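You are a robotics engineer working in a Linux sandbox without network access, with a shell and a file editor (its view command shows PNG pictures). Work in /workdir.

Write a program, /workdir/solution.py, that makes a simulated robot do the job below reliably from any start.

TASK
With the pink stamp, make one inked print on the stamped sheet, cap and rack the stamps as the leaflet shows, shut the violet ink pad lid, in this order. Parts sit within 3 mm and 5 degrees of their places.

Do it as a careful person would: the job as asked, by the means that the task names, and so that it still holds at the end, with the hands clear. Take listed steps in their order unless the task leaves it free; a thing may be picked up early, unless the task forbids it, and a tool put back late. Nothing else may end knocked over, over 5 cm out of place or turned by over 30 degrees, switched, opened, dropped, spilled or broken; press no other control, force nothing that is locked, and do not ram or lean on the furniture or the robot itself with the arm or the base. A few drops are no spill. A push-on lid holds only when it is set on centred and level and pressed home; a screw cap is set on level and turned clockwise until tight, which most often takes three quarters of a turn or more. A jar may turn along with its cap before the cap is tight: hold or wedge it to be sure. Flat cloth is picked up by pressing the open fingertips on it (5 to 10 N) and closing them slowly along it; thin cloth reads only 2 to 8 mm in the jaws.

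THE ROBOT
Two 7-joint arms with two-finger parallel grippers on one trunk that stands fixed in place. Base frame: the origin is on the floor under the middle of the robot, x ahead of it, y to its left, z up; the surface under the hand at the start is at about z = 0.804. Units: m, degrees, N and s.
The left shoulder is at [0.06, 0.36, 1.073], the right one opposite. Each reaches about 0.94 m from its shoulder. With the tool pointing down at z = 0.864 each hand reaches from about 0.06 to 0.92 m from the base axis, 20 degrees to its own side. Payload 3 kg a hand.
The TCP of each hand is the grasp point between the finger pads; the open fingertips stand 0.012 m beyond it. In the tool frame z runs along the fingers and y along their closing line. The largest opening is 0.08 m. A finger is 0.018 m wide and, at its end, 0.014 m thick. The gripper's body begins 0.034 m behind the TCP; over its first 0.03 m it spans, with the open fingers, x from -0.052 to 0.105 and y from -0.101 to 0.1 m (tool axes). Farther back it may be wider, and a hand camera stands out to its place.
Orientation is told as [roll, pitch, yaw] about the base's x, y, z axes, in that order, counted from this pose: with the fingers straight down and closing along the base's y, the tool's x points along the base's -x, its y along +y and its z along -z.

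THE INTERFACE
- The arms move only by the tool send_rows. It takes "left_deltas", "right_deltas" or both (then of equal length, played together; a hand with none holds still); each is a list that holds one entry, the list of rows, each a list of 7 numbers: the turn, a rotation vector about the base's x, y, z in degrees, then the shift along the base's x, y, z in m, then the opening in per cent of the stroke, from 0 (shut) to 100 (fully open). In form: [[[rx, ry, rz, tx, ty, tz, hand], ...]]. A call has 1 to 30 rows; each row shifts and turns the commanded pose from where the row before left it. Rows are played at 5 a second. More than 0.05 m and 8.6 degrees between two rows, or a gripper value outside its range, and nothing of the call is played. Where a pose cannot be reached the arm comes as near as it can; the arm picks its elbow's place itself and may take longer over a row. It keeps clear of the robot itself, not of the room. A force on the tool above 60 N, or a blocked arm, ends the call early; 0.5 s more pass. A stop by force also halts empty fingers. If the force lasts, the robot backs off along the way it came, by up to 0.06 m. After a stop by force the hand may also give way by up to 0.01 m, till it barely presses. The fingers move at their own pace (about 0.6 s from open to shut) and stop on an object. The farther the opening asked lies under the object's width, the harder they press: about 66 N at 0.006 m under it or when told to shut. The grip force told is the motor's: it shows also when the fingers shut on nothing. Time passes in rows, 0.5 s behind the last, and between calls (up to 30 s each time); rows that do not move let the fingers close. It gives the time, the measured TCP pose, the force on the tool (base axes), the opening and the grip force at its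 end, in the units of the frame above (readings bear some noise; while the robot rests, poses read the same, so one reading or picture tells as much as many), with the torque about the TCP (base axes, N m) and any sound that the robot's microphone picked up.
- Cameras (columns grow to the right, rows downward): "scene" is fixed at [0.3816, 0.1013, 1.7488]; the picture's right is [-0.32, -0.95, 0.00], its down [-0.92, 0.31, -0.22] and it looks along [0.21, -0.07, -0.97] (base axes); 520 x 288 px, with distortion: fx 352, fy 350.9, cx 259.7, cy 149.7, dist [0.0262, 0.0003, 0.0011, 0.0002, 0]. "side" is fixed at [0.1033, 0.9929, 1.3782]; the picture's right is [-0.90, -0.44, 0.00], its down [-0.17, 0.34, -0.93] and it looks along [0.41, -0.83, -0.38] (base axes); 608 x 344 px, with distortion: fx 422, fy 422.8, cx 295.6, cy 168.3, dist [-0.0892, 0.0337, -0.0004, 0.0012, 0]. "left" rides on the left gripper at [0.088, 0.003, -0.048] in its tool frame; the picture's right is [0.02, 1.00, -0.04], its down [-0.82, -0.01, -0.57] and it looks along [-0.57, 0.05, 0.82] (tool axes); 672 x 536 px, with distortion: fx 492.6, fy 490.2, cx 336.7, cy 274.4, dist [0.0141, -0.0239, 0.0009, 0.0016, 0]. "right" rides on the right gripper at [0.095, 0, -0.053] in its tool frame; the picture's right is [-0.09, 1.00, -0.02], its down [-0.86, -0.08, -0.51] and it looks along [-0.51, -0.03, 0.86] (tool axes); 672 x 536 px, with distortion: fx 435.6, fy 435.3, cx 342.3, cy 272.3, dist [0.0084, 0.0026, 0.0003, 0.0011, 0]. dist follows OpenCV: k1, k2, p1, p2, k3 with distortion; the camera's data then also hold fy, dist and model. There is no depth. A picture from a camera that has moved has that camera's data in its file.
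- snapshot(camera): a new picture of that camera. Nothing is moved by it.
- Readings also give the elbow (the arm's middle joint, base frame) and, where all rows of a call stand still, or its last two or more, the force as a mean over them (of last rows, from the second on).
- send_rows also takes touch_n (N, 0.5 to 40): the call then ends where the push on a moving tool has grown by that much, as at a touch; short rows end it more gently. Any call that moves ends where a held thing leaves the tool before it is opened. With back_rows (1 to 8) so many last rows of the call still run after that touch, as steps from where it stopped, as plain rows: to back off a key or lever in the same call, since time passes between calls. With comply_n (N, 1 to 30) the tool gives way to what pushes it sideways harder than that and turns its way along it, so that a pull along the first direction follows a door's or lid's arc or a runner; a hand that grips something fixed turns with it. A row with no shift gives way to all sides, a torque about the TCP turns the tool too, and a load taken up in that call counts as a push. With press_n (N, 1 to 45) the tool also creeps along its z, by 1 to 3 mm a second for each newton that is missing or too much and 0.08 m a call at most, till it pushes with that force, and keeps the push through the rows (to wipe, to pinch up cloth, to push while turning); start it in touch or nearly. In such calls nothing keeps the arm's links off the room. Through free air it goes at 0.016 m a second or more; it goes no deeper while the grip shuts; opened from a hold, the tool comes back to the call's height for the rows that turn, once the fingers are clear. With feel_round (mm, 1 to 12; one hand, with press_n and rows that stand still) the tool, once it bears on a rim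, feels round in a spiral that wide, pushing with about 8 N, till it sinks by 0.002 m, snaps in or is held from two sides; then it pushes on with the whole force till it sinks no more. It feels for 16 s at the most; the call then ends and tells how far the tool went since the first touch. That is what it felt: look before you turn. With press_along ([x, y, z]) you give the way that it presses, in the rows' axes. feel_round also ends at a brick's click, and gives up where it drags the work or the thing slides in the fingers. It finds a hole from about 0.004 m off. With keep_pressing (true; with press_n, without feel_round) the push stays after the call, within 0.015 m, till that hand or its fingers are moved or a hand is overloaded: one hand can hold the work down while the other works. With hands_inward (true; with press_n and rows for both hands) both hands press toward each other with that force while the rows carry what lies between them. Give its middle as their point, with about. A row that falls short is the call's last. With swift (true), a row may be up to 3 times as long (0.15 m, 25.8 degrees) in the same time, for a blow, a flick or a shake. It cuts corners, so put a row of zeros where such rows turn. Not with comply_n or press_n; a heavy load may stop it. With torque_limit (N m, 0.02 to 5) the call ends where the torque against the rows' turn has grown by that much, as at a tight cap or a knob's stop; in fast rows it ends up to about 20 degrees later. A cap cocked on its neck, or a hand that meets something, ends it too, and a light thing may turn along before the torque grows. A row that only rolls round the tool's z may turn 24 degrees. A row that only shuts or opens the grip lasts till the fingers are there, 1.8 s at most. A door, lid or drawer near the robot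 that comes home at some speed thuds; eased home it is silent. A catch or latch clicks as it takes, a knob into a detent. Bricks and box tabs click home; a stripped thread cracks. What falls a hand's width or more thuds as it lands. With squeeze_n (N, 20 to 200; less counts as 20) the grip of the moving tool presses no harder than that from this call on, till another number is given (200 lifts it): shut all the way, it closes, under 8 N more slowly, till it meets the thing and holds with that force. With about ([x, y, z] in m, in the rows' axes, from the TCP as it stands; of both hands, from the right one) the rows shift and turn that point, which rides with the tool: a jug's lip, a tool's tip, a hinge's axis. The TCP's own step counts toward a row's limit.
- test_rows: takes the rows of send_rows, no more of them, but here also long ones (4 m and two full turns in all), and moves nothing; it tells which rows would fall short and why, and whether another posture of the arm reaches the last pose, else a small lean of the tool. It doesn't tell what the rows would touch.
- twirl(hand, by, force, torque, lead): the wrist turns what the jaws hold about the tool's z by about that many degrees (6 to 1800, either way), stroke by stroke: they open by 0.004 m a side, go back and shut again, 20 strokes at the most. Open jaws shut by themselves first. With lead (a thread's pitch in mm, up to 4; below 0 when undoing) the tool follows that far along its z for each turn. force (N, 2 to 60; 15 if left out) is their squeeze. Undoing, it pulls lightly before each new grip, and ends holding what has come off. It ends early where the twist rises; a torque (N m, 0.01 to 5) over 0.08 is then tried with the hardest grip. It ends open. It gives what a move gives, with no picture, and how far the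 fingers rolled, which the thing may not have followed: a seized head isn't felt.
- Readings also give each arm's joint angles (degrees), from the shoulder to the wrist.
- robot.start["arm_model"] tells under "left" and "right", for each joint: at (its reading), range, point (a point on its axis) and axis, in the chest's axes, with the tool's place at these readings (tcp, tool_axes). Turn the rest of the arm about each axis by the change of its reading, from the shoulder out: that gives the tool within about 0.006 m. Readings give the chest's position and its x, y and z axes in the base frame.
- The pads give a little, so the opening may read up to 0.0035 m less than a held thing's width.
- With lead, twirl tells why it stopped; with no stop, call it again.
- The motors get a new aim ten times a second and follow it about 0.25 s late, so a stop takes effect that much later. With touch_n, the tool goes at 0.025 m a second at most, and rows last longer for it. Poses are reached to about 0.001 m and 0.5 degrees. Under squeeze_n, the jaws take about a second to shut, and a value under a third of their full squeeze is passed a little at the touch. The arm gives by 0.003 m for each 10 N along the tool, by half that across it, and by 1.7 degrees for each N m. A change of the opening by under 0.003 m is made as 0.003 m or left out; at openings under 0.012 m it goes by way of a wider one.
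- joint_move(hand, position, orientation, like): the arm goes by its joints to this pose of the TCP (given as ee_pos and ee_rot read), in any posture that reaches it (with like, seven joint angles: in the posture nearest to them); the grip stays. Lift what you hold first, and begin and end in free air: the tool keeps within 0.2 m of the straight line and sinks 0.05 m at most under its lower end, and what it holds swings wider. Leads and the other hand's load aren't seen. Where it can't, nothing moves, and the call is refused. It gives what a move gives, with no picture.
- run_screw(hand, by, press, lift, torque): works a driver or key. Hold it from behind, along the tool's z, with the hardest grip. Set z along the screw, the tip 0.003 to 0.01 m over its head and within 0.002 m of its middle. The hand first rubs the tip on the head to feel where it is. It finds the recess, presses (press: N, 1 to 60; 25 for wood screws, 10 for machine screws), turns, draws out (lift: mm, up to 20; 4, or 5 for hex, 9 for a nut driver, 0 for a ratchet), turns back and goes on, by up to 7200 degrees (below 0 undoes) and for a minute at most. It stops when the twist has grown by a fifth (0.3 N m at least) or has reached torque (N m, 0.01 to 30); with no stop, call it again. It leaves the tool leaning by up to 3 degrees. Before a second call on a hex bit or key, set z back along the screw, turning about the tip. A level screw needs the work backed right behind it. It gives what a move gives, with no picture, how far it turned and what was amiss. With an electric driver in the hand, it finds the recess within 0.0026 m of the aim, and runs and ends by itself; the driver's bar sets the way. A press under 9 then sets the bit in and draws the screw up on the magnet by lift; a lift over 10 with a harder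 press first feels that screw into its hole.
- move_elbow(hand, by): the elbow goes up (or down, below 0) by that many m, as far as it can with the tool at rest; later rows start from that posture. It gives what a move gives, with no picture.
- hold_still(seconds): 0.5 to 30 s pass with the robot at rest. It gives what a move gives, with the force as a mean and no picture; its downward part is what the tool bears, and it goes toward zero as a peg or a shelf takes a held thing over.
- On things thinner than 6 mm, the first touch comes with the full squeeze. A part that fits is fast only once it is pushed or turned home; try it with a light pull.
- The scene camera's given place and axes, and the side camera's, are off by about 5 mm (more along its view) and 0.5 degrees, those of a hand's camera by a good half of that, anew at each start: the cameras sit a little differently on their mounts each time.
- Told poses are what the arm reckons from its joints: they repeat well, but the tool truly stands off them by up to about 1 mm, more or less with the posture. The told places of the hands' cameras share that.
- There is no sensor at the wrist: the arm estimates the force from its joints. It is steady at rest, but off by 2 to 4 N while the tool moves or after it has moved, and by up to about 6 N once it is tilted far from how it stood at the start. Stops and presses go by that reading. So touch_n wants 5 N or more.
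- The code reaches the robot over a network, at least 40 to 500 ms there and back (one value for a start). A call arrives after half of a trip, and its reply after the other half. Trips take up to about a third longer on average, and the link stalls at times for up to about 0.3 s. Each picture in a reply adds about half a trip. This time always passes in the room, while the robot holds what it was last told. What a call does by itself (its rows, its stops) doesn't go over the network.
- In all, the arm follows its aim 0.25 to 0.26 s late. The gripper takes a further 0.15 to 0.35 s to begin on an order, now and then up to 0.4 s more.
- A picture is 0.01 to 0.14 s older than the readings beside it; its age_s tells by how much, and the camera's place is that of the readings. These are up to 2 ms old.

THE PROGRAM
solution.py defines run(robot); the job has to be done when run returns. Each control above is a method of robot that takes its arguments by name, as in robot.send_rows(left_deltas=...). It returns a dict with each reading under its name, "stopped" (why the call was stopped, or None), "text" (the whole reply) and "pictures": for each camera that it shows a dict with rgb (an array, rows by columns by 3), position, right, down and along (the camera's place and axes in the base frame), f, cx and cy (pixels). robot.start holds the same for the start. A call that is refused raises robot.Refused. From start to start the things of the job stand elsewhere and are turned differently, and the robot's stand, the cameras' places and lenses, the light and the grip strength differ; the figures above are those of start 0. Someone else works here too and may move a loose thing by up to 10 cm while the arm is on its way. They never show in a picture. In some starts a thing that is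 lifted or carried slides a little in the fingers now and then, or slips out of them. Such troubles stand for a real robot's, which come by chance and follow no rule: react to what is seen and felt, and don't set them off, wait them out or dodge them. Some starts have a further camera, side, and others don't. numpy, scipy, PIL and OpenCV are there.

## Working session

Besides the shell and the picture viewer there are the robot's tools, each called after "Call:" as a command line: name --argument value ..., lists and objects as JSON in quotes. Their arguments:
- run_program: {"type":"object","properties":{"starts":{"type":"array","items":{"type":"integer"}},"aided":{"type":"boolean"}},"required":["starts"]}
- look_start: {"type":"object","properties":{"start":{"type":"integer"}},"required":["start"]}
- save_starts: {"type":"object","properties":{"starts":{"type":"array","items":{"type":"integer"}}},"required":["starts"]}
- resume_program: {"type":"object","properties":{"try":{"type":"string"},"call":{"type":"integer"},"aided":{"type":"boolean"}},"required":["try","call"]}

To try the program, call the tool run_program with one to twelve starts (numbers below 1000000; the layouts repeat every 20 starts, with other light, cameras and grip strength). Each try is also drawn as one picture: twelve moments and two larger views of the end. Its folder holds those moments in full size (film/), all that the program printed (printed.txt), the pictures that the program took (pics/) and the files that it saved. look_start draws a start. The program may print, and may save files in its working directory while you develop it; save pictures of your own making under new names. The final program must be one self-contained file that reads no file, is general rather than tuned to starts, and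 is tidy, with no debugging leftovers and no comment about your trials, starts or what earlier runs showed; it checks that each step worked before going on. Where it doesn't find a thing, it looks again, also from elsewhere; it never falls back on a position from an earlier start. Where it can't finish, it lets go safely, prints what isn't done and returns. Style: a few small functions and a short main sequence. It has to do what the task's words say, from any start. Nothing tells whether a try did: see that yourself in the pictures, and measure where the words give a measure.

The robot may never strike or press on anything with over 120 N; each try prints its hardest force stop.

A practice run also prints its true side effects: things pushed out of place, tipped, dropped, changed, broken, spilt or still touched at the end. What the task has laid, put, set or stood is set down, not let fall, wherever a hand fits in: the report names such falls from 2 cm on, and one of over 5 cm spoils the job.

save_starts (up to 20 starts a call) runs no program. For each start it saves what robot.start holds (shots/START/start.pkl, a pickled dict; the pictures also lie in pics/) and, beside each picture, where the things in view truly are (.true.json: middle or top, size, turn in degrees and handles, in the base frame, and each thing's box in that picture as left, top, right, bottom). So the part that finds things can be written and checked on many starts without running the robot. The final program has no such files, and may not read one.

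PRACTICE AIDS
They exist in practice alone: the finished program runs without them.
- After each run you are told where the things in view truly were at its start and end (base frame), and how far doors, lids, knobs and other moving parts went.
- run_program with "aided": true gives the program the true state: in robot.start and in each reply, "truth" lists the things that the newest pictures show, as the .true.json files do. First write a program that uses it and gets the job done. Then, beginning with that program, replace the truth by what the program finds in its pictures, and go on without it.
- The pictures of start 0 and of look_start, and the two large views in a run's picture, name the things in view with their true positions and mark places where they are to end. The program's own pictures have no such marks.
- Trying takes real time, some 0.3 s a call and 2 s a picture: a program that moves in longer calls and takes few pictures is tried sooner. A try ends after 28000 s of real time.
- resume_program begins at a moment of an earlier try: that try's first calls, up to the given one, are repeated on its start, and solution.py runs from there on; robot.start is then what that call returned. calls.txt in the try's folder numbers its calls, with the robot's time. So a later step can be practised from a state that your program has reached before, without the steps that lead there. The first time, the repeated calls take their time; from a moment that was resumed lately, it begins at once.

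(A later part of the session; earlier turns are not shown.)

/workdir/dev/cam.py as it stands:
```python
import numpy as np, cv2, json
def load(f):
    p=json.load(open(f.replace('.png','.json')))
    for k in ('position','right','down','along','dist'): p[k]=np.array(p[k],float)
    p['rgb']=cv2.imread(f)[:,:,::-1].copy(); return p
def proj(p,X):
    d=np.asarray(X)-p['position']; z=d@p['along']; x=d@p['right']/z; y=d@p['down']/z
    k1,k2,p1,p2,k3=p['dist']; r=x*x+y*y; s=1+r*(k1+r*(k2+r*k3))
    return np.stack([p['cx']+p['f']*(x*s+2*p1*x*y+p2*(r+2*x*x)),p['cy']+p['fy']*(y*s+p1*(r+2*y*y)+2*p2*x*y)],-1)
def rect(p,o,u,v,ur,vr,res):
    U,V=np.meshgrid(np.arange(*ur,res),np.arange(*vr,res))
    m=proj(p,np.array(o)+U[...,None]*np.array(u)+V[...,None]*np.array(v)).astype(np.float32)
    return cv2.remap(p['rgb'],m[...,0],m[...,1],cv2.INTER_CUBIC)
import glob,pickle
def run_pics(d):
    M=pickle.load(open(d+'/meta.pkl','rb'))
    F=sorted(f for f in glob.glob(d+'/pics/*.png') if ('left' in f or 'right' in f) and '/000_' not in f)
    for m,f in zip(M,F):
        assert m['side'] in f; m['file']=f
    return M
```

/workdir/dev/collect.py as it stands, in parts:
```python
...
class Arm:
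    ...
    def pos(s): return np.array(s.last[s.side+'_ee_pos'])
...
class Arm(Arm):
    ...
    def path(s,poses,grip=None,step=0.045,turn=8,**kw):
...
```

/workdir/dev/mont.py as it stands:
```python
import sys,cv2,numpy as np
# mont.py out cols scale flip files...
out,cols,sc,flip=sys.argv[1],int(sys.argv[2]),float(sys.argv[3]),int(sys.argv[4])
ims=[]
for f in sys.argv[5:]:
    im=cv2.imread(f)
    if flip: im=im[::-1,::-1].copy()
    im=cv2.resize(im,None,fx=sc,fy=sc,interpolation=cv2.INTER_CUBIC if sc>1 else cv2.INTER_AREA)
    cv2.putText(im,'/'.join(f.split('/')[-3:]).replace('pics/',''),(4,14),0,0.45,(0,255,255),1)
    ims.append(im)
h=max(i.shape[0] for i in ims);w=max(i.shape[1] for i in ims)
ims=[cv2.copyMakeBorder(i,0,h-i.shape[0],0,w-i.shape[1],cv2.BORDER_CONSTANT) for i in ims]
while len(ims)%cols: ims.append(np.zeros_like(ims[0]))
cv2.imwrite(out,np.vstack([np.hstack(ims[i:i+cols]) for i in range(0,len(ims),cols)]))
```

View /workdir/v/a.png

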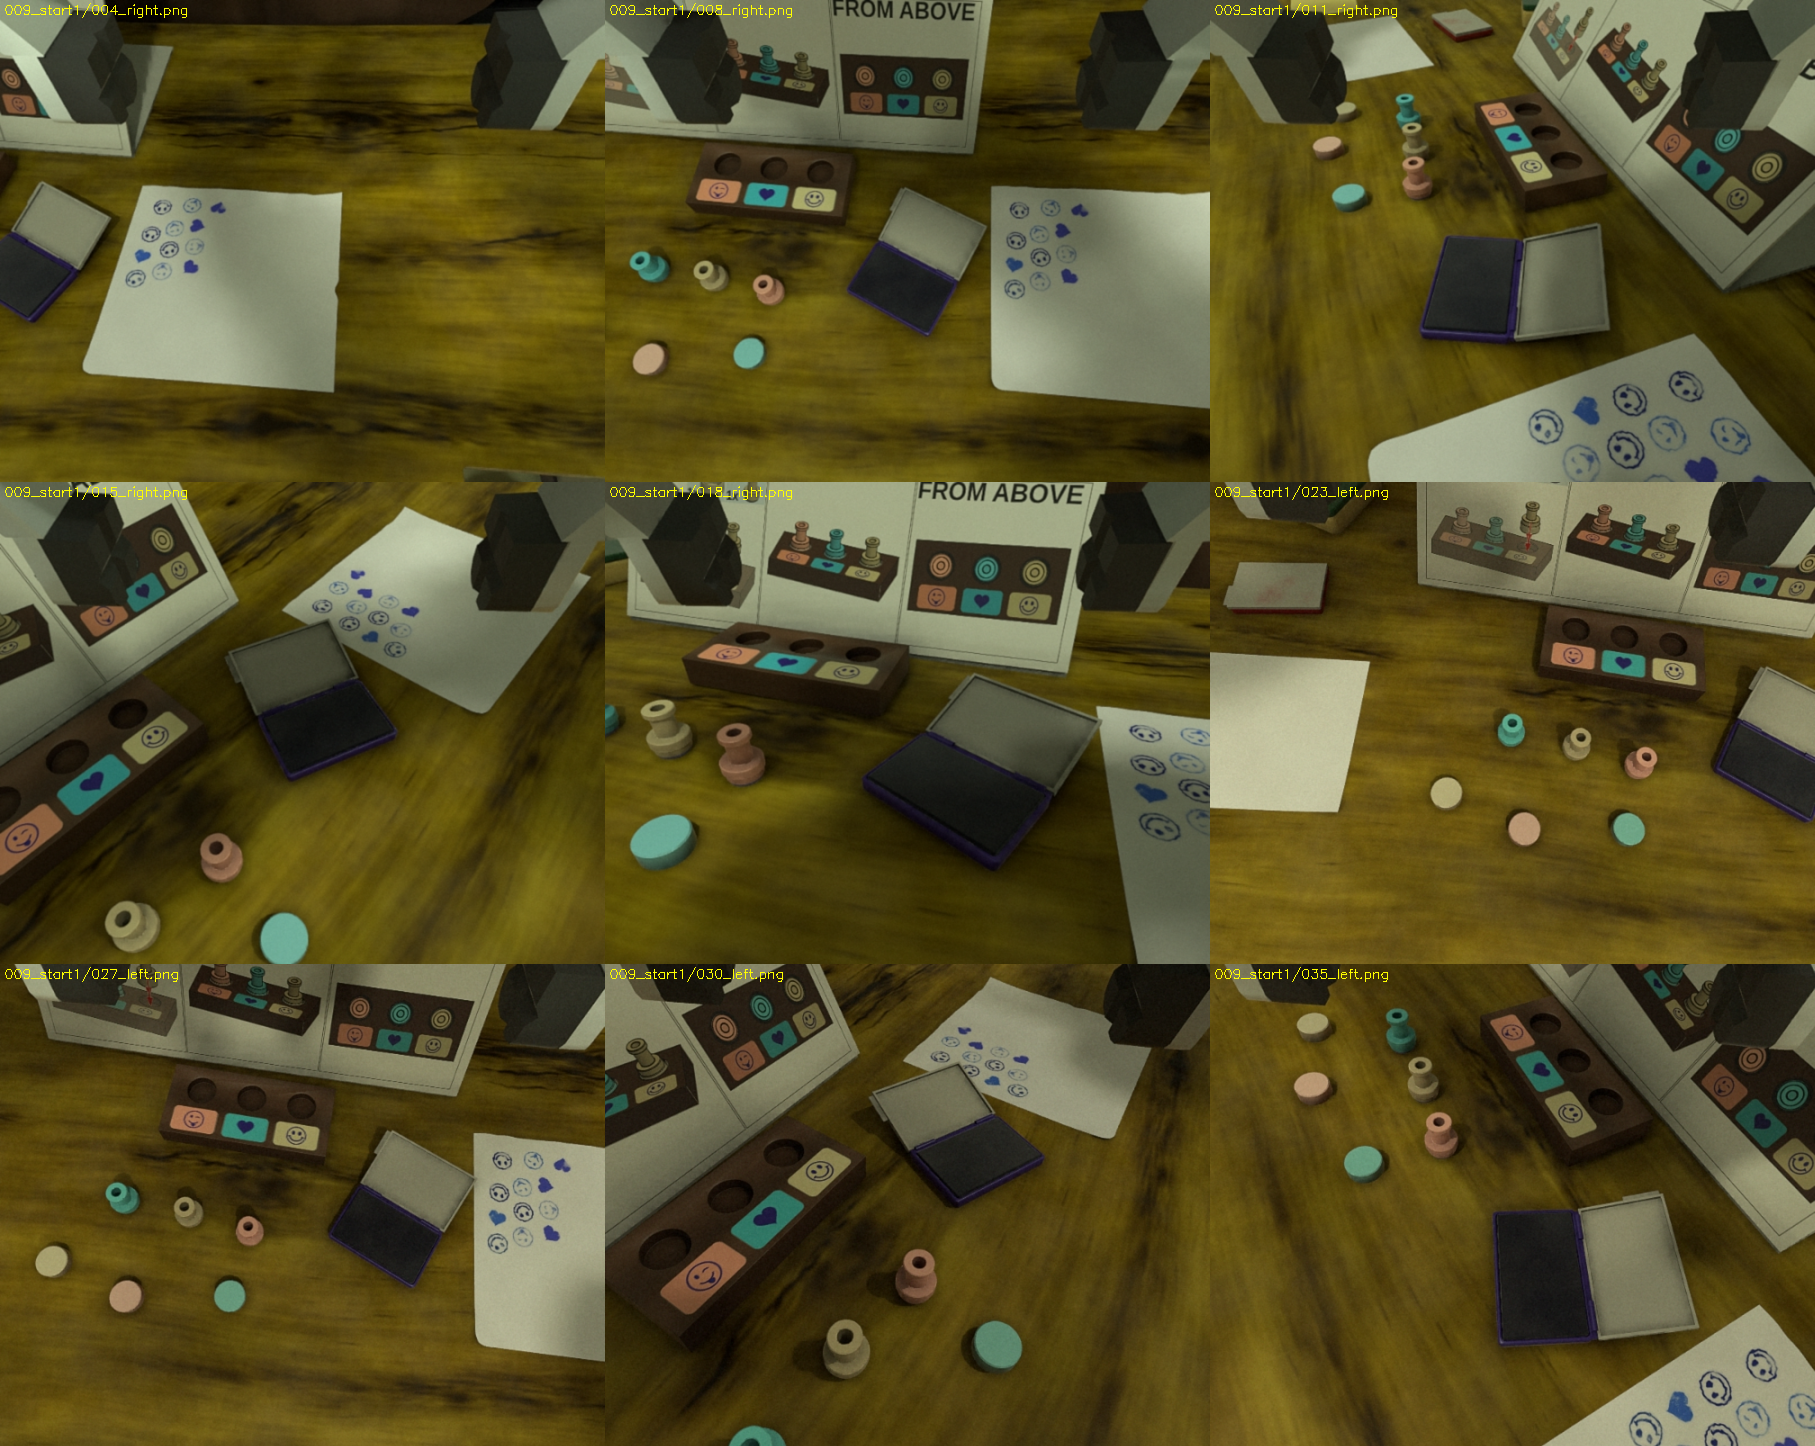

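```bash
cd /workdir && python - <<'E'
import sys;sys.path.insert(0,'dev')
from cam import *
import glob
for d in sorted(glob.glob('runs/00[89]*')):
    M=run_pics(d)
    print(d,len(M),[ (i,m['tag'],m['side'][0],m['file'][-13:-4].split('/')[-1]) for i,m in enumerate(M) if i>=10] if d.endswith('start1') or d.endswith('13') else M[-1]['tag'])
E
```

```text
runs/008_start13 48 [(10, 'above pink stamp', 'r', '042_right'), (11, 'near pink stamp', 'r', '046_right'), (12, 'held pink stamp', 'r', '052_right'), (13, 'pad', 'r', '055_right'), (14, 'before ink', 'r', '058_right'), (15, 'after ink', 'r', '067_right'), (16, 'before print', 'r', '070_right'), (17, 'after print', 'r', '078_right'), (18, 'above pink stamp cap', 'l', '083_left'), (19, 'near pink stamp cap', 'l', '087_left'), (20, 'held pink stamp cap', 'l', '093_left'), (21, 'mate pink', 'r', '099_right'), (22, 'mate pink', 'l', '101_left'), (23, 'capped pink', 'l', '109_left'), (24, 'hole pink', 'r', '116_right'), (25, 'racked pink', 'r', '123_right'), (26, 'above teal stamp', 'r', '128_right'), (27, 'near teal stamp', 'r', '131_right'), (28, 'held teal stamp', 'r', '137_right'), (29, 'above teal stamp cap', 'l', '142_left'), (30, 'near teal stamp cap', 'l', '145_left'), (31, 'held teal stamp cap', 'l', '151_left'), (32, 'mate teal', 'r', '157_right'), (33, 'mate teal', 'l', '159_left'), (34, 'capped teal', 'l', '167_left'), (35, 'hole teal', 'r', '174_right'), (36, 'racked teal', 'r', '180_right'), (37, 'above cream stamp', 'r', '185_right'), (38, 'near cream stamp', 'r', '188_right'), (39, 'held cream stamp', 'r', '194_right'), (40, 'above cream stamp cap', 'l', '198_left'), (41, 'near cream stamp cap', 'l', '201_left'), (42, 'held cream stamp cap', 'l', '207_left'), (43, 'mate cream', 'r', '212_right'), (44, 'mate cream',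 'l', '214_left'), (45, 'capped cream', 'l', '222_left'), (46, 'hole cream', 'r', '228_right'), (47, 'racked cream', 'r', '235_right')]
runs/008_start14 49 racked cream
runs/009_start1 52 [(10, 'above pink stamp', 'r', '044_right'), (11, 'near pink stamp', 'r', '047_right'), (12, 'held pink stamp', 'r', '053_right'), (13, 'pad', 'r', '057_right'), (14, 'before ink', 'r', '060_right'), (15, 'after ink', 'r', '068_right'), (16, 'before print', 'r', '073_right'), (17, 'after print', 'r', '081_right'), (18, 'above pink stamp cap', 'l', '086_left'), (19, 'near pink stamp cap', 'l', '090_left'), (20, 'held pink stamp cap', 'l', '096_left'), (21, 'mate pink', 'r', '101_right'), (22, 'mate pink', 'l', '103_left'), (23, 'capped pink', 'l', '112_left'), (24, 'set pink', 'r', '123_right'), (25, 'above pink stamp', 'l', '129_left'), (26, 'near pink stamp', 'l', '132_left'), (27, 'held pink stamp', 'l', '138_left'), (28, 'hole pink', 'l', '141_left'), (29, 'racked pink', 'l', '148_left'), (30, 'above teal stamp', 'l', '153_left'), (31, 'near teal stamp', 'l', '156_left'), (32, 'held teal stamp', 'l', '161_left'), (33, 'above teal stamp cap', 'r', '166_right'), (34, 'near teal stamp cap', 'r', '169_right'), (35, 'held teal stamp cap', 'r', '175_right'), (36, 'mate teal', 'l', '180_left'), (37, 'mate teal', 'r', '182_right'), (38, 'capped teal', 'r', '189_right'), (39, 'hole teal', 'l', '197_left'), (40, 'racked teal', 'l', '203_left'), (41, 'above cream stamp', 'r', '209_right'), (42, 'near cream stamp', 'r', '212_right'), (43, 'held cream stamp', 'r', '217_right'), (44, 'above cream stamp cap', 'l', '222_left'), (45, 'near cream stamp cap', 'l', '225_left'), (46, 'held cream stamp cap', 'l', '230_left'), (47, 'mate cream', 'r', '235_right'), (48, 'mate cream', 'l', '237_left'), (49,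 'capped cream', 'l', '245_left'), (50, 'hole cream', 'r', '251_right'), (51, 'racked cream', 'r', '258_right')]
runs/009_start10 52 racked cream
runs/009_start12 36 near teal stamp
runs/009_start18 26 above pink stamp
runs/009_start19 52 above cream stamp
runs/009_start2 24 near pink stamp cap
runs/009_start3 50 racked cream
runs/009_start4 52 racked cream
runs/009_start5 53 racked cream
runs/009_start6 52 racked cream
```

```bash
cd /workdir && python dev/mont.py v/a.png 4 0.72 1 $(for n in 042_right 046_right 052_right 055_right 058_right 067_right 070_right 078_right 083_left 087_left 093_left 099_right 101_left 109_left 116_right 123_right; do echo runs/008_start13/pics/$n.png; done)
```

```text
(no output)
```

View /workdir/v/a.png

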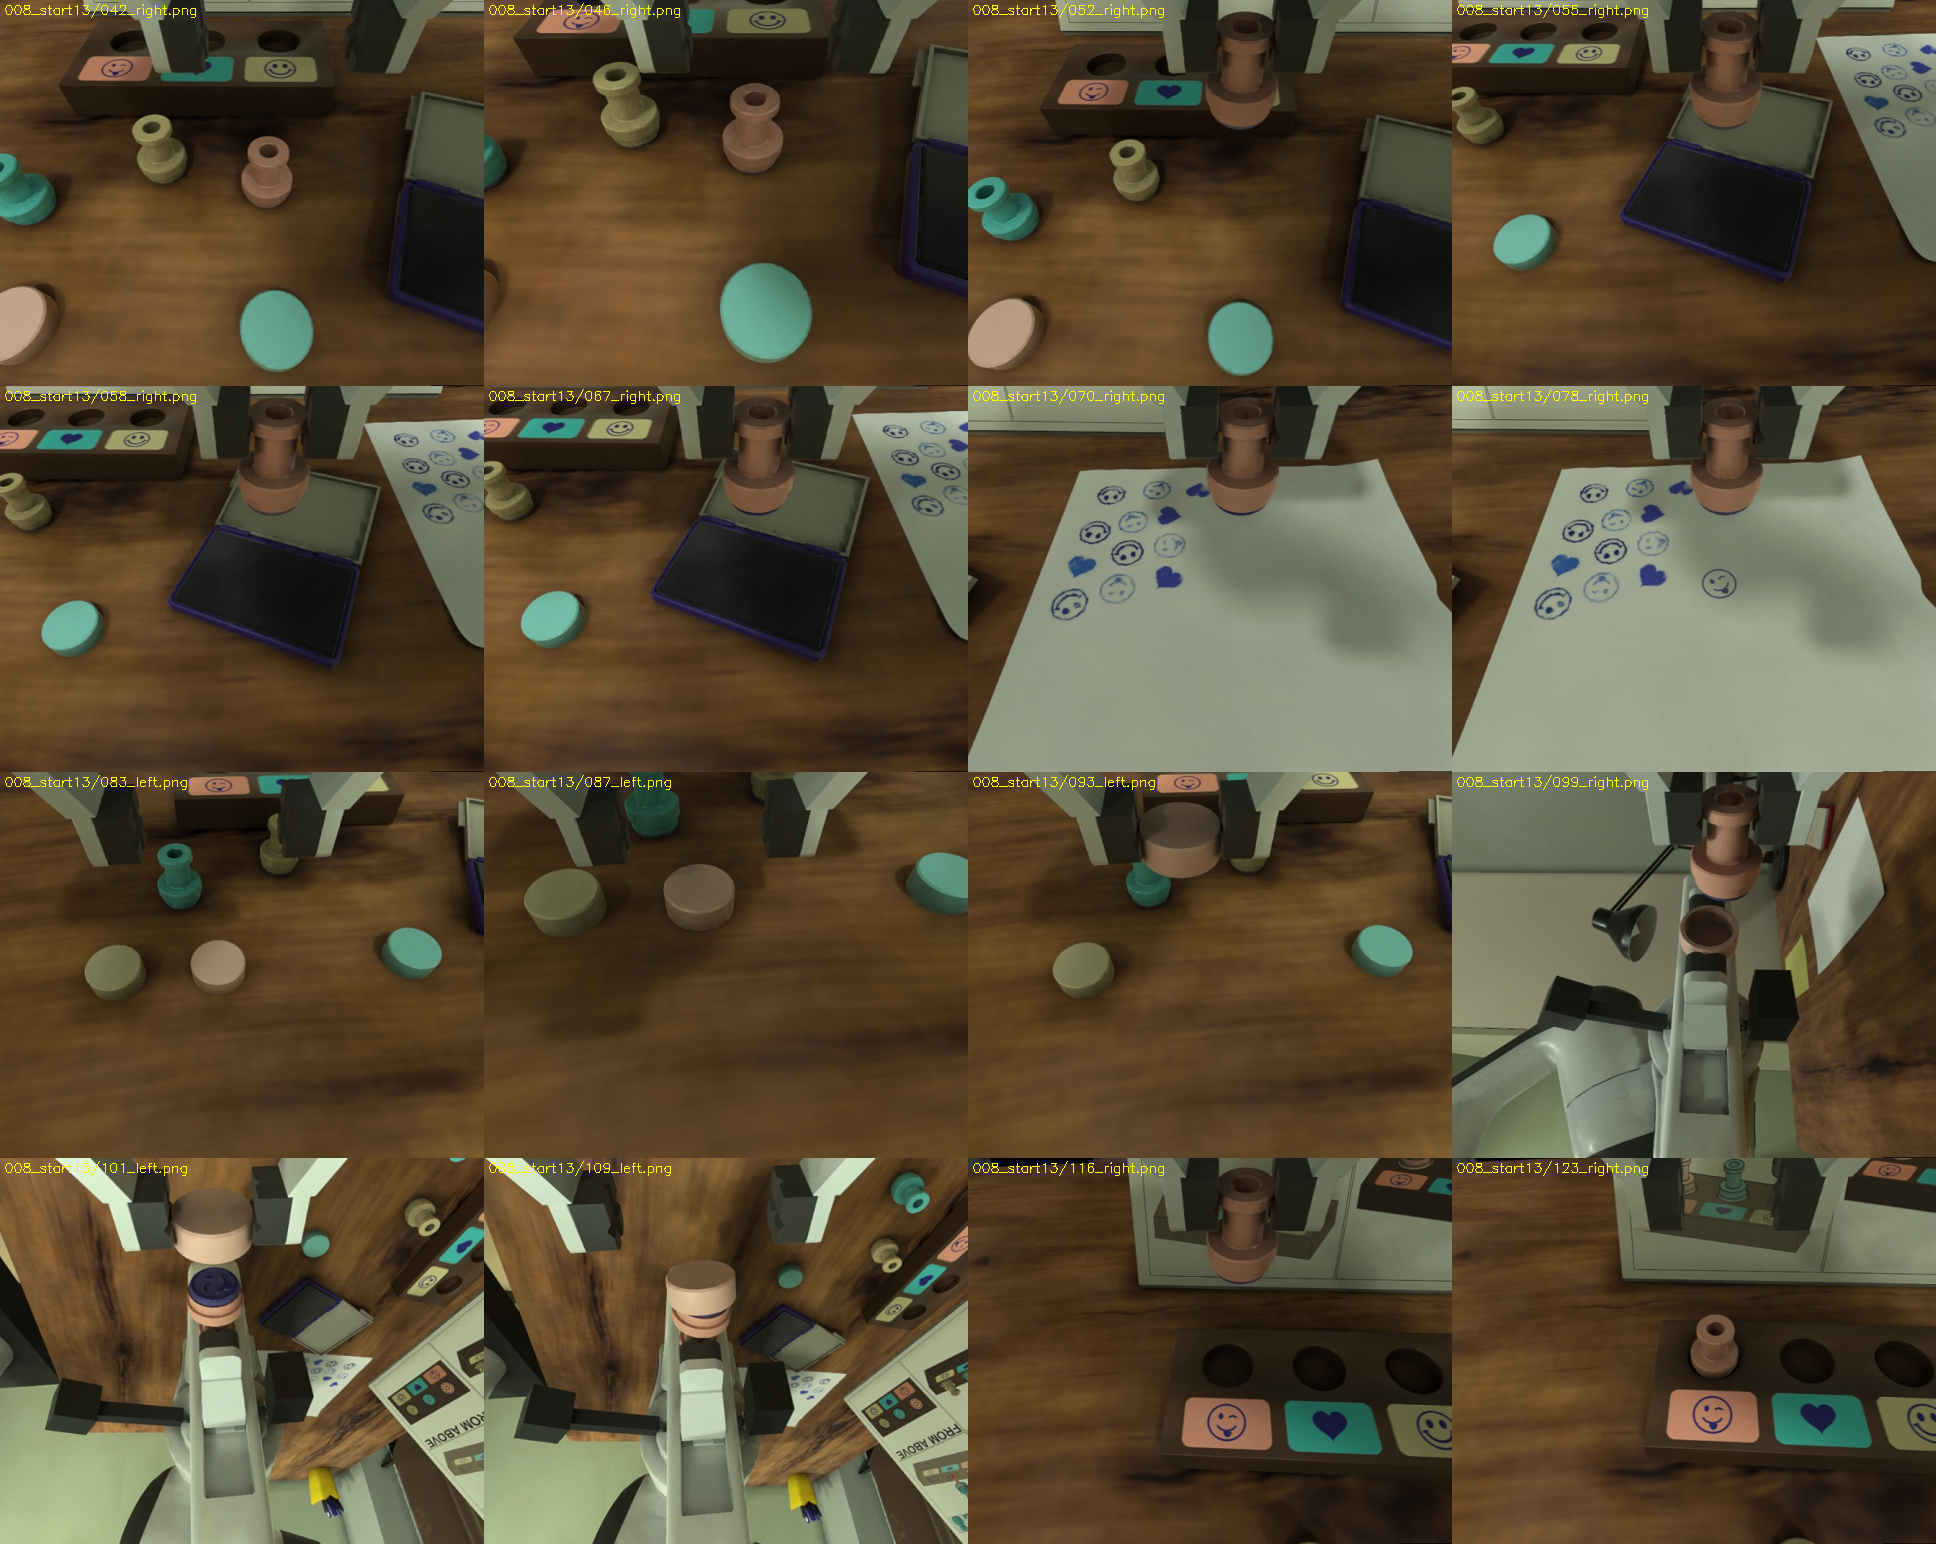

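```bash
cd /workdir && python - <<'E'
import sys;sys.path.insert(0,'dev')
from cam import *
import glob
ims=[]
for d in ['runs/009_start1','runs/009_start4','runs/009_start6','runs/008_start14']:
    M=run_pics(d)
    for m in M:
        if m['tag'] in('mate pink','mate cream','hole teal','capped teal','near cream stamp'):
            im=cv2.imread(m['file'])[::-1,::-1][0:270,240:440]
            im=(255*(im/255.)**0.7).astype(np.uint8)
            ims.append(cv2.resize(im,None,fx=1.4,fy=1.4,interpolation=cv2.INTER_CUBIC))
    ims=ims[:len(ims)//7*7]
cv2.imwrite('v/a.png',np.vstack([np.hstack(ims[i:i+7]) for i in range(0,len(ims),7)]))
E
```

```text
(no output)
```

View /workdir/v/a.png

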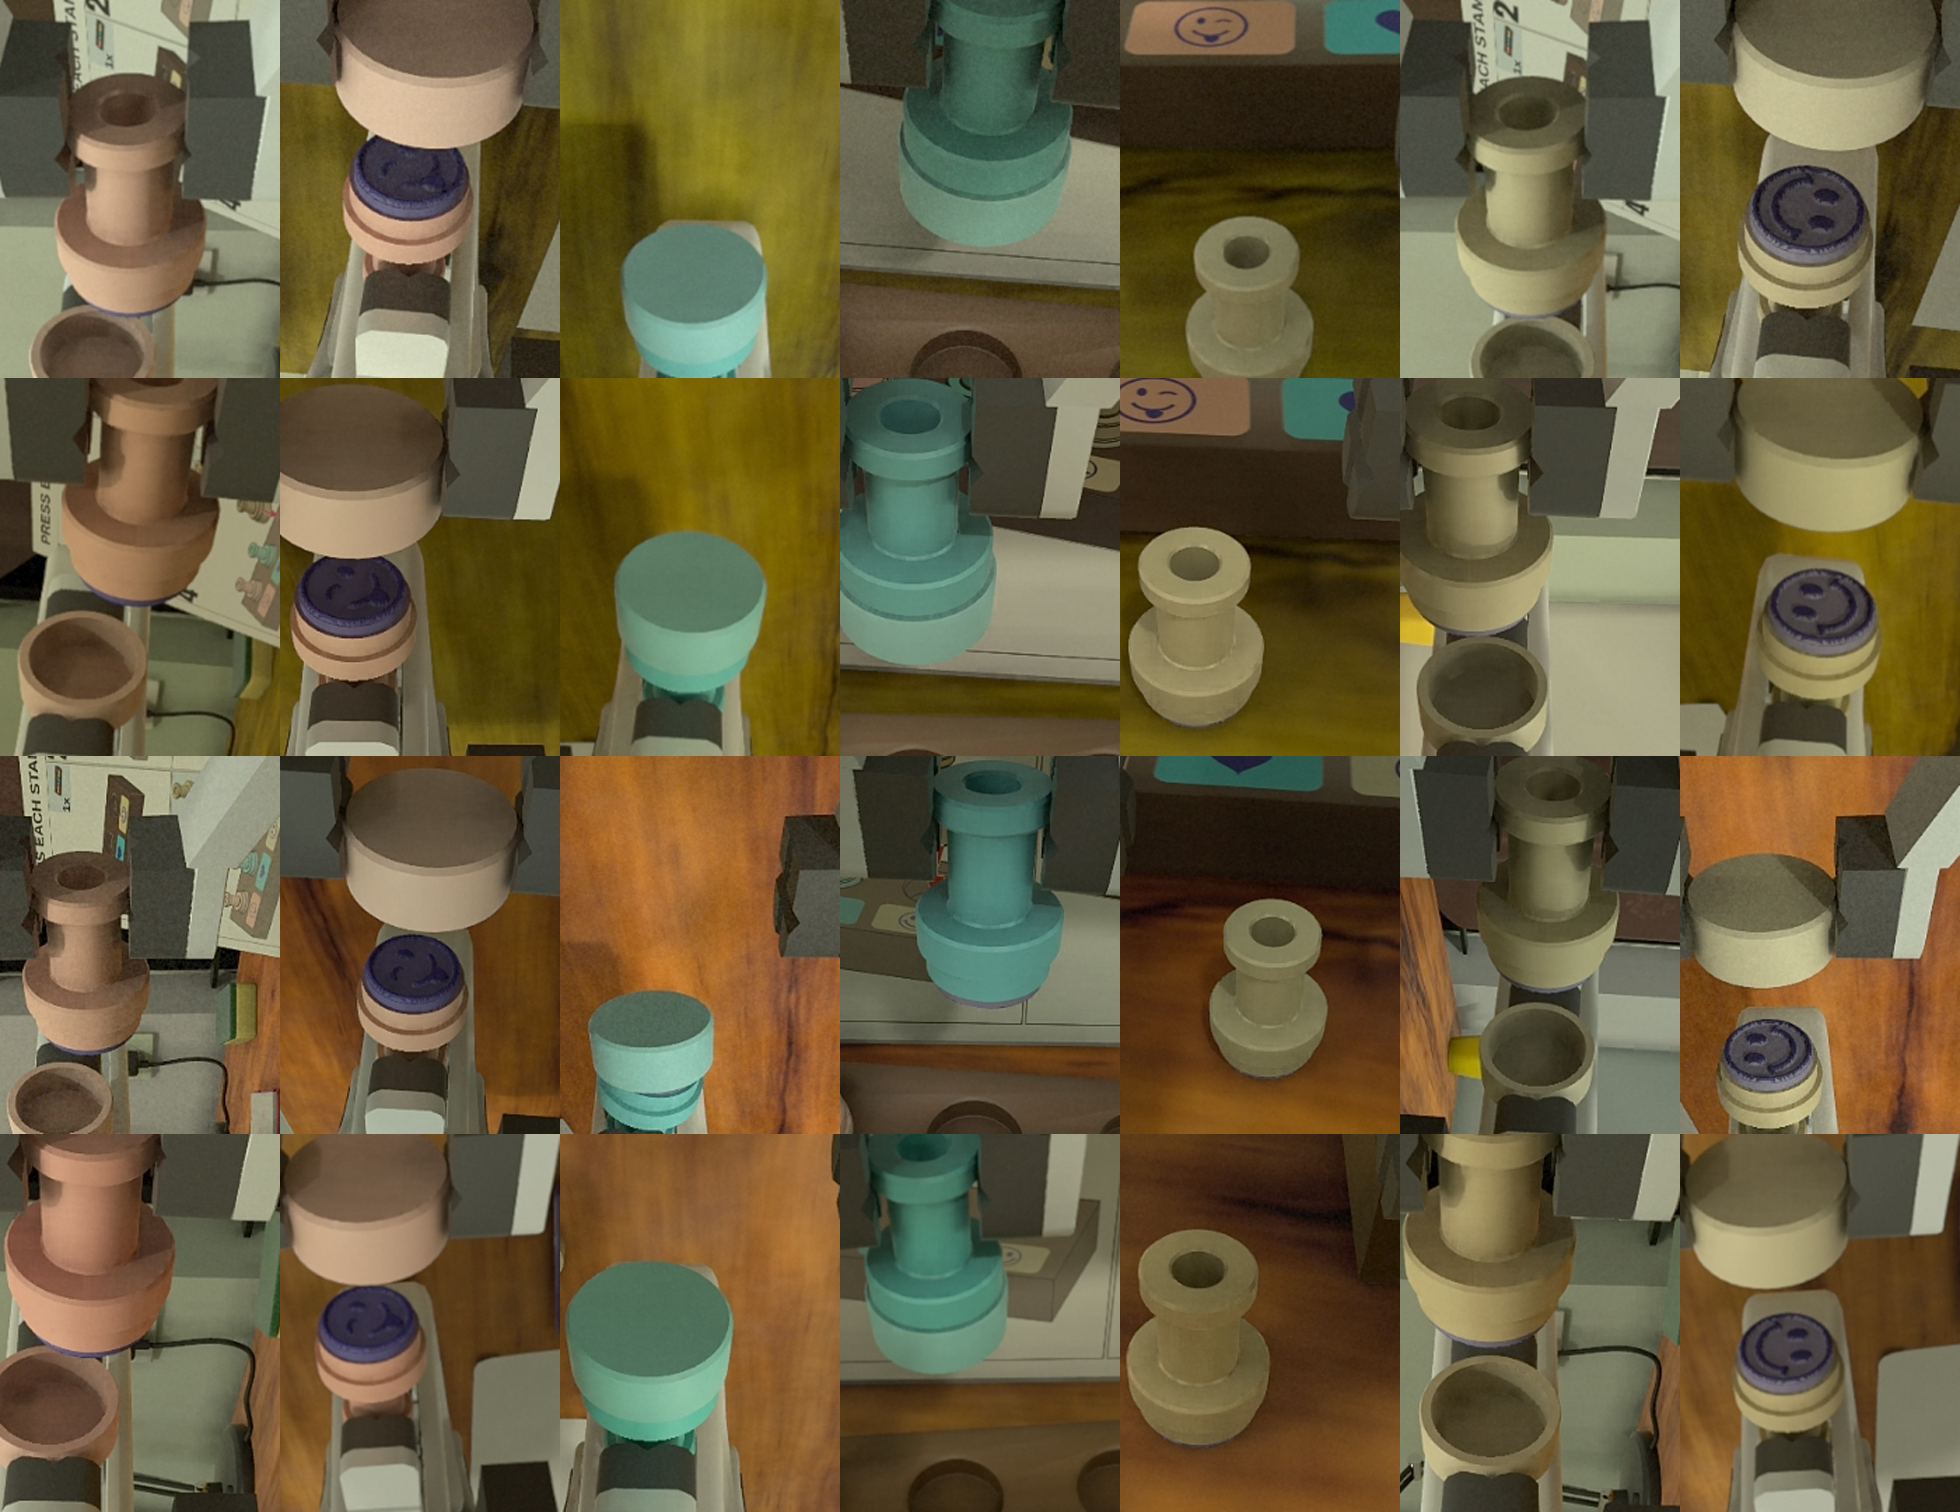

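```bash
mkdir -p /workdir/src && cd /workdir && cat > src/a_view.py <<'E'
import itertools

import cv2
import numpy as np
from scipy.optimize import least_squares
from scipy.spatial.transform import Rotation as Rot

MM = 0.001
X, Y, Z = np.eye(3)


def unit(v):
    return v / (np.linalg.norm(v, axis=-1, keepdims=True) + 1e-12)


def euler(roll=0.0, pitch=0.0, yaw=0.0):
    return Rot.from_euler("xyz", [roll, pitch, yaw], degrees=True)


class View:
    """A picture together with the camera that took it."""

    def __init__(self, picture, mount=np.zeros(6)):
        self.rgb = np.ascontiguousarray(picture["rgb"], np.uint8)
        self.lens = np.array([[picture["f"], 0, picture["cx"]],
                              [0, picture.get("fy", picture["f"]), picture["cy"]], [0, 0, 1]])
        self.dist = np.array(picture.get("dist", np.zeros(5)), float)
        self.told_pos = np.array(picture["position"], float)
        self.told_axes = np.array([picture[k] for k in ("right", "down", "along")], float).T
        self.remount(mount)

    def remount(self, mount):
        """Correct the told camera pose by a shift and a turn in the camera's own axes."""
        self.pos = self.told_pos + self.told_axes @ mount[:3]
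        self.axes = self.told_axes @ Rot.from_rotvec(mount[3:]).as_matrix()

    def project(self, points):
        local = (points - self.pos) @ self.axes
        depth = np.maximum(local[..., 2], 1e-3)
        x, y = local[..., 0] / depth, local[..., 1] / depth
        k1, k2, p1, p2, k3 = self.dist
        r2 = np.minimum(x * x + y * y, 1.5)
        radial = 1 + r2 * (k1 + r2 * (k2 + r2 * k3))
        u = x * radial + 2 * p1 * x * y + p2 * (r2 + 2 * x * x)
        v = y * radial + 2 * p2 * x * y + p1 * (r2 + 2 * y * y)
        return np.stack([u, v], -1) * np.diag(self.lens)[:2] + self.lens[:2, 2]

    def rays(self, pixels):
        flat = cv2.undistortPoints(np.array(pixels, float).reshape(-1, 1, 2), self.lens, self.dist)[:, 0]
        return unit(np.c_[flat, np.ones(len(flat))] @ self.axes.T)

    def on_level(self, pixels, z):
        rays = self.rays(pixels)
        return self.pos + rays * (z - self.pos[2]) / np.minimum(rays[:, 2:], -0.05)

    def sample(self, image, points):
        """The image's values where an (m, n, 3) array of points shows; zero outside the picture."""
        return cv2.remap(image, self.project(points).astype(np.float32), None, cv2.INTER_LINEAR)
E
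cat > dev/t_cal.py <<'E'
import sys,glob,time;sys.path[:0]=['dev','src']
from cam import *
from a_view import *
def feats(v,mode):
    g=cv2.cvtColor(v.rgb,cv2.COLOR_RGB2GRAY)
    g=(255*np.sqrt(g/255.)).astype(np.uint8)
    sift=cv2.SIFT_create(1500,contrastThreshold=0.008)
    if mode=='raw':
        k,d=sift.detectAndCompute(g,None);px=np.array([q.pt for q in k])
    else:
        res=0.0007
        G=np.stack([*np.meshgrid(np.arange(.35,1.1,res),np.arange(-.6,.5,res)),],-1);G=np.dstack([G,np.full(G.shape[:2],.8)])
        top=v.sample(g,G);k,d=sift.detectAndCompute(top,cv2.erode((top>0).astype(np.uint8),np.ones((15,15))))
        P=np.array([q.pt for q in k])*res+[.35,-.6];px=v.project(np.c_[P,np.full(len(P),.8)])
    return px,d
def calib(V,mode):
    F=[feats(v,mode) for v in V];pairs=[]
    def cross(a,ra,b,rb):
        n=np.cross(ra,rb);s=np.linalg.norm(n,axis=1);w=b.pos-a.pos
        t=(np.cross(w,rb)*n).sum(1)/s**2
        return a.pos+ra*t[:,None],n@w/s,t,s
    for i,j in itertools.combinations(range(len(V)),2):
        m=[a for a,b in cv2.BFMatcher().knnMatch(F[i][1],F[j][1],k=2) if a.distance<.75*b.distance]
        if not m: continue
        ra=V[i].rays(F[i][0][[a.queryIdx for a in m]]);rb=V[j].rays(F[j][0][[a.trainIdx for a in m]])
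        P,g,t,s=cross(V[i],ra,V[j],rb);ok=(abs(g)<.015)&(t>.15)&(t<.7)&(s>.15)&(P[:,2]>.77)
        pairs.append((V[i],ra[ok]@V[i].axes,V[j],rb[ok]@V[j].axes))
    def ev(x):
        for v in V: v.remount(x[:6])
        o=[cross(a,ra@a.axes.T,b,rb@b.axes.T) for a,ra,b,rb in pairs]
        return [np.concatenate(c) for c in zip(*o)]
    def res(x,plane):
        P,g,t,s=ev(x);r=np.r_[g/.0007,plane*(P[:,2]-x[6])*s/.0007]
        return np.r_[np.sign(r)*np.sqrt(np.log1p(r*r))*0.4,x[:3]/.003,x[3:6]/.005]
    x=least_squares(res,np.r_[np.zeros(6),.8],x_scale=.001,args=(0,)).x
    z=ev(x)[0][:,2];x[6]=np.median(z[abs(z-.8)<.025])
    x=least_squares(res,x,x_scale=.001,args=(1,)).x
    return x,ev(x)
if __name__=='__main__':
  out={}
  for d in sorted(glob.glob('runs/00[89]*')):
    M=run_pics(d)
    for side in('right','left'):
        S=[m for m in M if m['tag']=='survey' and m['side']==side]
        z0=S[-1]['truth']['wooden stamp stand']['foot_top_z'][0]
        for mode in('raw','top'):
            V=[View(load(m['file'])) for m in S];t0=time.time()
            x,(P,g,t,s)=calib(V,mode);out[d,side,mode]=x,P,g
            print(d[-7:],side[0],mode,np.round(x[:3]*1e3,1),np.round(np.degrees(x[3:6]),2),'dz %.1f'%((x[6]-z0)*1e3),len(g),(P[:,2]>z0+.035).sum(),'med %.2f'%(np.median(abs(g))*1e3),'%.1fs'%(time.time()-t0))
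  pickle.dump(out,open('dev/cal.pkl','wb'))
E
python dev/t_cal.py
```

```text
start13 r raw [3.4 0.  3.7] [ 0.09  0.   -0.18] dz 1.4 425 101 med 0.32 0.6s
start13 r top [ 3.5 -0.2  3.9] [ 0.05  0.03 -0.18] dz 1.3 661 37 med 0.23 2.0s
start13 l raw [-0.2  2.1 -0.9] [-0.08 -0.26 -0.15] dz 0.5 590 87 med 0.30 0.6s
start13 l top [-0.4  1.8 -0.7] [-0.13 -0.21 -0.16] dz 0.2 935 78 med 0.24 2.0s
start14 r raw [-0.8 -1.2  2.5] [ 0.1  -0.01  0.1 ] dz 0.5 583 304 med 0.24 0.6s
start14 r top [-0.6 -1.8  1.4] [-0.01 -0.02  0.12] dz 1.3 661 129 med 0.13 1.9s
start14 l raw [-5.2 -2.1 -3. ] [ 0.07  0.43 -0.32] dz 0.9 1143 587 med 0.25 0.6s
start14 l top [-4.7 -2.  -2.8] [ 0.04  0.39 -0.31] dz 1.0 746 184 med 0.23 2.0s
_start1 r raw [ 0. -1. -3.] [-0.14  0.07 -0.09] dz -0.8 567 248 med 0.51 0.6s
_start1 r top [-0.3 -0.2 -3.5] [-0.09  0.14 -0.07] dz -0.3 1064 80 med 0.28 2.0s
_start1 l raw [-2.   2.2  2.1] [-0.09 -0.27 -0.  ] dz -1.1 814 428 med 0.35 0.6s
_start1 l top [-1.7  2.   2.3] [-0.13 -0.3   0.  ] dz -1.0 979 238 med 0.24 1.9s
start10 r raw [ 1.9 -2.1 -0.3] [-0.22  0.2  -0.16] dz 1.1 476 206 med 0.32 0.6s
start10 r top [ 2.5 -2.4 -0.3] [-0.26  0.16 -0.13] dz 24.7 623 97 med 0.22 2.0s
start10 l raw [0.3 0.4 3.1] [ 0.07  0.1  -0.05] dz 1.0 453 146 med 0.32 0.6s
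start10 l top [ 0.8 -0.2  3.6] [-0.01  0.05 -0.03] dz 0.4 525 73 med 0.24 2.0s
start12 r raw [ 3.  -2.   0.5] [ 0.26 -0.06 -0.05] dz 1.5 455 309 med 0.39 0.6s
start12 r top [ 2.9 -2.6  0.2] [ 0.15 -0.06 -0.07] dz 24.5 516 101 med 0.22 2.1s
start12 l raw [-1.6 -0.1  4.5] [-0.08  0.09  0.11] dz 24.9 735 380 med 0.46 0.7s
start12 l top [-2.  -0.5  4.3] [-0.16  0.17  0.11] dz 24.7 714 132 med 0.35 2.0s
start18 r raw [ 3.3 -0.3 -2.4] [ 0.16  0.15 -0.21] dz 0.2 470 197 med 0.38 0.9s
start18 r top [ 3.5  0.4 -3. ] [ 0.2   0.13 -0.19] dz 0.7 746 107 med 0.21 1.9s
start18 l raw [0.3 2.6 4.2] [-0.27  0.1  -0.39] dz 1.6 840 209 med 0.25 0.6s
start18 l top [0.4 2.7 4.2] [-0.31  0.11 -0.38] dz 1.7 657 134 med 0.20 1.8s
start19 r raw [0.5 0.3 1.4] [ 0.1  -0.08  0.41] dz -0.1 415 148 med 0.40 0.6s
start19 r top [ 0.4 -0.7  2.2] [-0.03 -0.05  0.4 ] dz -0.9 552 82 med 0.23 1.9s
start19 l raw [-1.2  0.4  2.8] [0.16 0.05 0.14] dz 1.3 698 343 med 0.47 0.7s
start19 l top [-1.1 -0.1  3. ] [0.04 0.08 0.13] dz 0.6 763 109 med 0.35 1.9s
_start2 r raw [ 1.3 -2.4 -0.3] [-0.01  0.07  0.19] dz 2.4 205 112 med 0.59 0.6s
_start2 r top [ 1.1 -3.7  0.5] [-0.14  0.13  0.17] dz 0.9 439 57 med 0.26 1.9s
_start2 l raw [-0.5  1.9 -0.4] [-0.19  0.06 -0.26] dz -0.5 490 115 med 0.34 0.6s
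_start2 l top [-0.2  1.2 -0.2] [-0.27  0.06 -0.26] dz -0.7 707 109 med 0.30 1.9s
_start3 r raw [2.5 3.9 6. ] [-0.19  0.12  0.04] dz 25.6 337 246 med 0.49 0.6s
_start3 r top [3.2 3.5 5.9] [-0.25 -0.02  0.06] dz 24.5 352 81 med 0.30 1.9s
_start3 l raw [-0.4  0.1 -2.2] [ 0.   -0.05  0.03] dz -0.2 519 265 med 0.35 0.6s
_start3 l top [ 0.3  0.1 -2.1] [-0.01 -0.15  0.02] dz 23.7 577 107 med 0.30 1.8s
_start4 r raw [ 2.2 -2.5  4.2] [0.24 0.28 0.15] dz -1.1 593 220 med 0.36 0.6s
_start4 r top [ 2.2 -2.7  4.6] [0.19 0.31 0.11] dz -1.4 1166 58 med 0.17 1.9s
_start4 l raw [-3.4  1.2  4.5] [-0.6   0.02  0.06] dz 0.7 858 175 med 0.26 0.5s
_start4 l top [-3.3  1.1  4.4] [-0.68  0.04  0.03] dz 0.3 889 132 med 0.21 1.8s
_start5 r raw [ 1.2  0.4 -1.6] [-0.07 -0.16 -0.08] dz 1.1 399 128 med 0.49 0.6s
_start5 r top [ 0.5  1.1 -2.6] [-0.04 -0.07 -0.05] dz 2.2 677 60 med 0.35 1.9s
_start5 l raw [-0.8  1.2 -0.8] [ 0.26  0.01 -0.09] dz 0.3 700 204 med 0.35 0.6s
_start5 l top [-0.8  1.6 -0.9] [ 0.28 -0.   -0.16] dz 0.9 866 113 med 0.35 1.8s
_start6 r raw [-0.   0.2  2.1] [ 0.03 -0.09 -0.43] dz 0.9 276 170 med 0.35 0.6s
_start6 r top [-0.1  0.2  2.6] [ 0.01 -0.04 -0.47] dz 0.5 515 87 med 0.21 2.0s
_start6 l raw [0.6 0.  0.7] [-0.19 -0.04 -0.03] dz 0.0 1203 304 med 0.26 0.6s
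_start6 l top [ 0.3 -0.1  0.6] [-0.25  0.06 -0.07] dz 0.3 784 167 med 0.26 1.9s
```

```bash
cd /workdir && ls src dev && python - <<'E'
import pickle,numpy as np,cv2
C=pickle.load(open('dev/cal.pkl','rb'))
ims=[]
for d in sorted({k[0] for k in C}):
    im=np.full((300,480,3),255,np.uint8)
    for side,c in(('right',(0,0,255)),('left',(255,0,0))):
      for mode in('raw','top'):
        x,P,g=C[d,side,mode];P=P[abs(g)<.001]
        for p in P: cv2.circle(im,(int((p[0]-.5)*1000),int(290-(p[2]-.77)*1400)),1,c if mode=='raw' else (0,150,0),-1)
    cv2.putText(im,d,(4,14),0,.5,(0,0,0));cv2.rectangle(im,(0,0),(479,299),(0,0,0));ims.append(im)
cv2.imwrite('v/a.png',np.vstack([np.hstack(ims[i:i+4]) for i in(0,4,8)]))
E
```

```text
dev:
cal.pkl
cam.py
collect.py
lib0.py
mont.py
t_cal.py

src:
a_view.py
```

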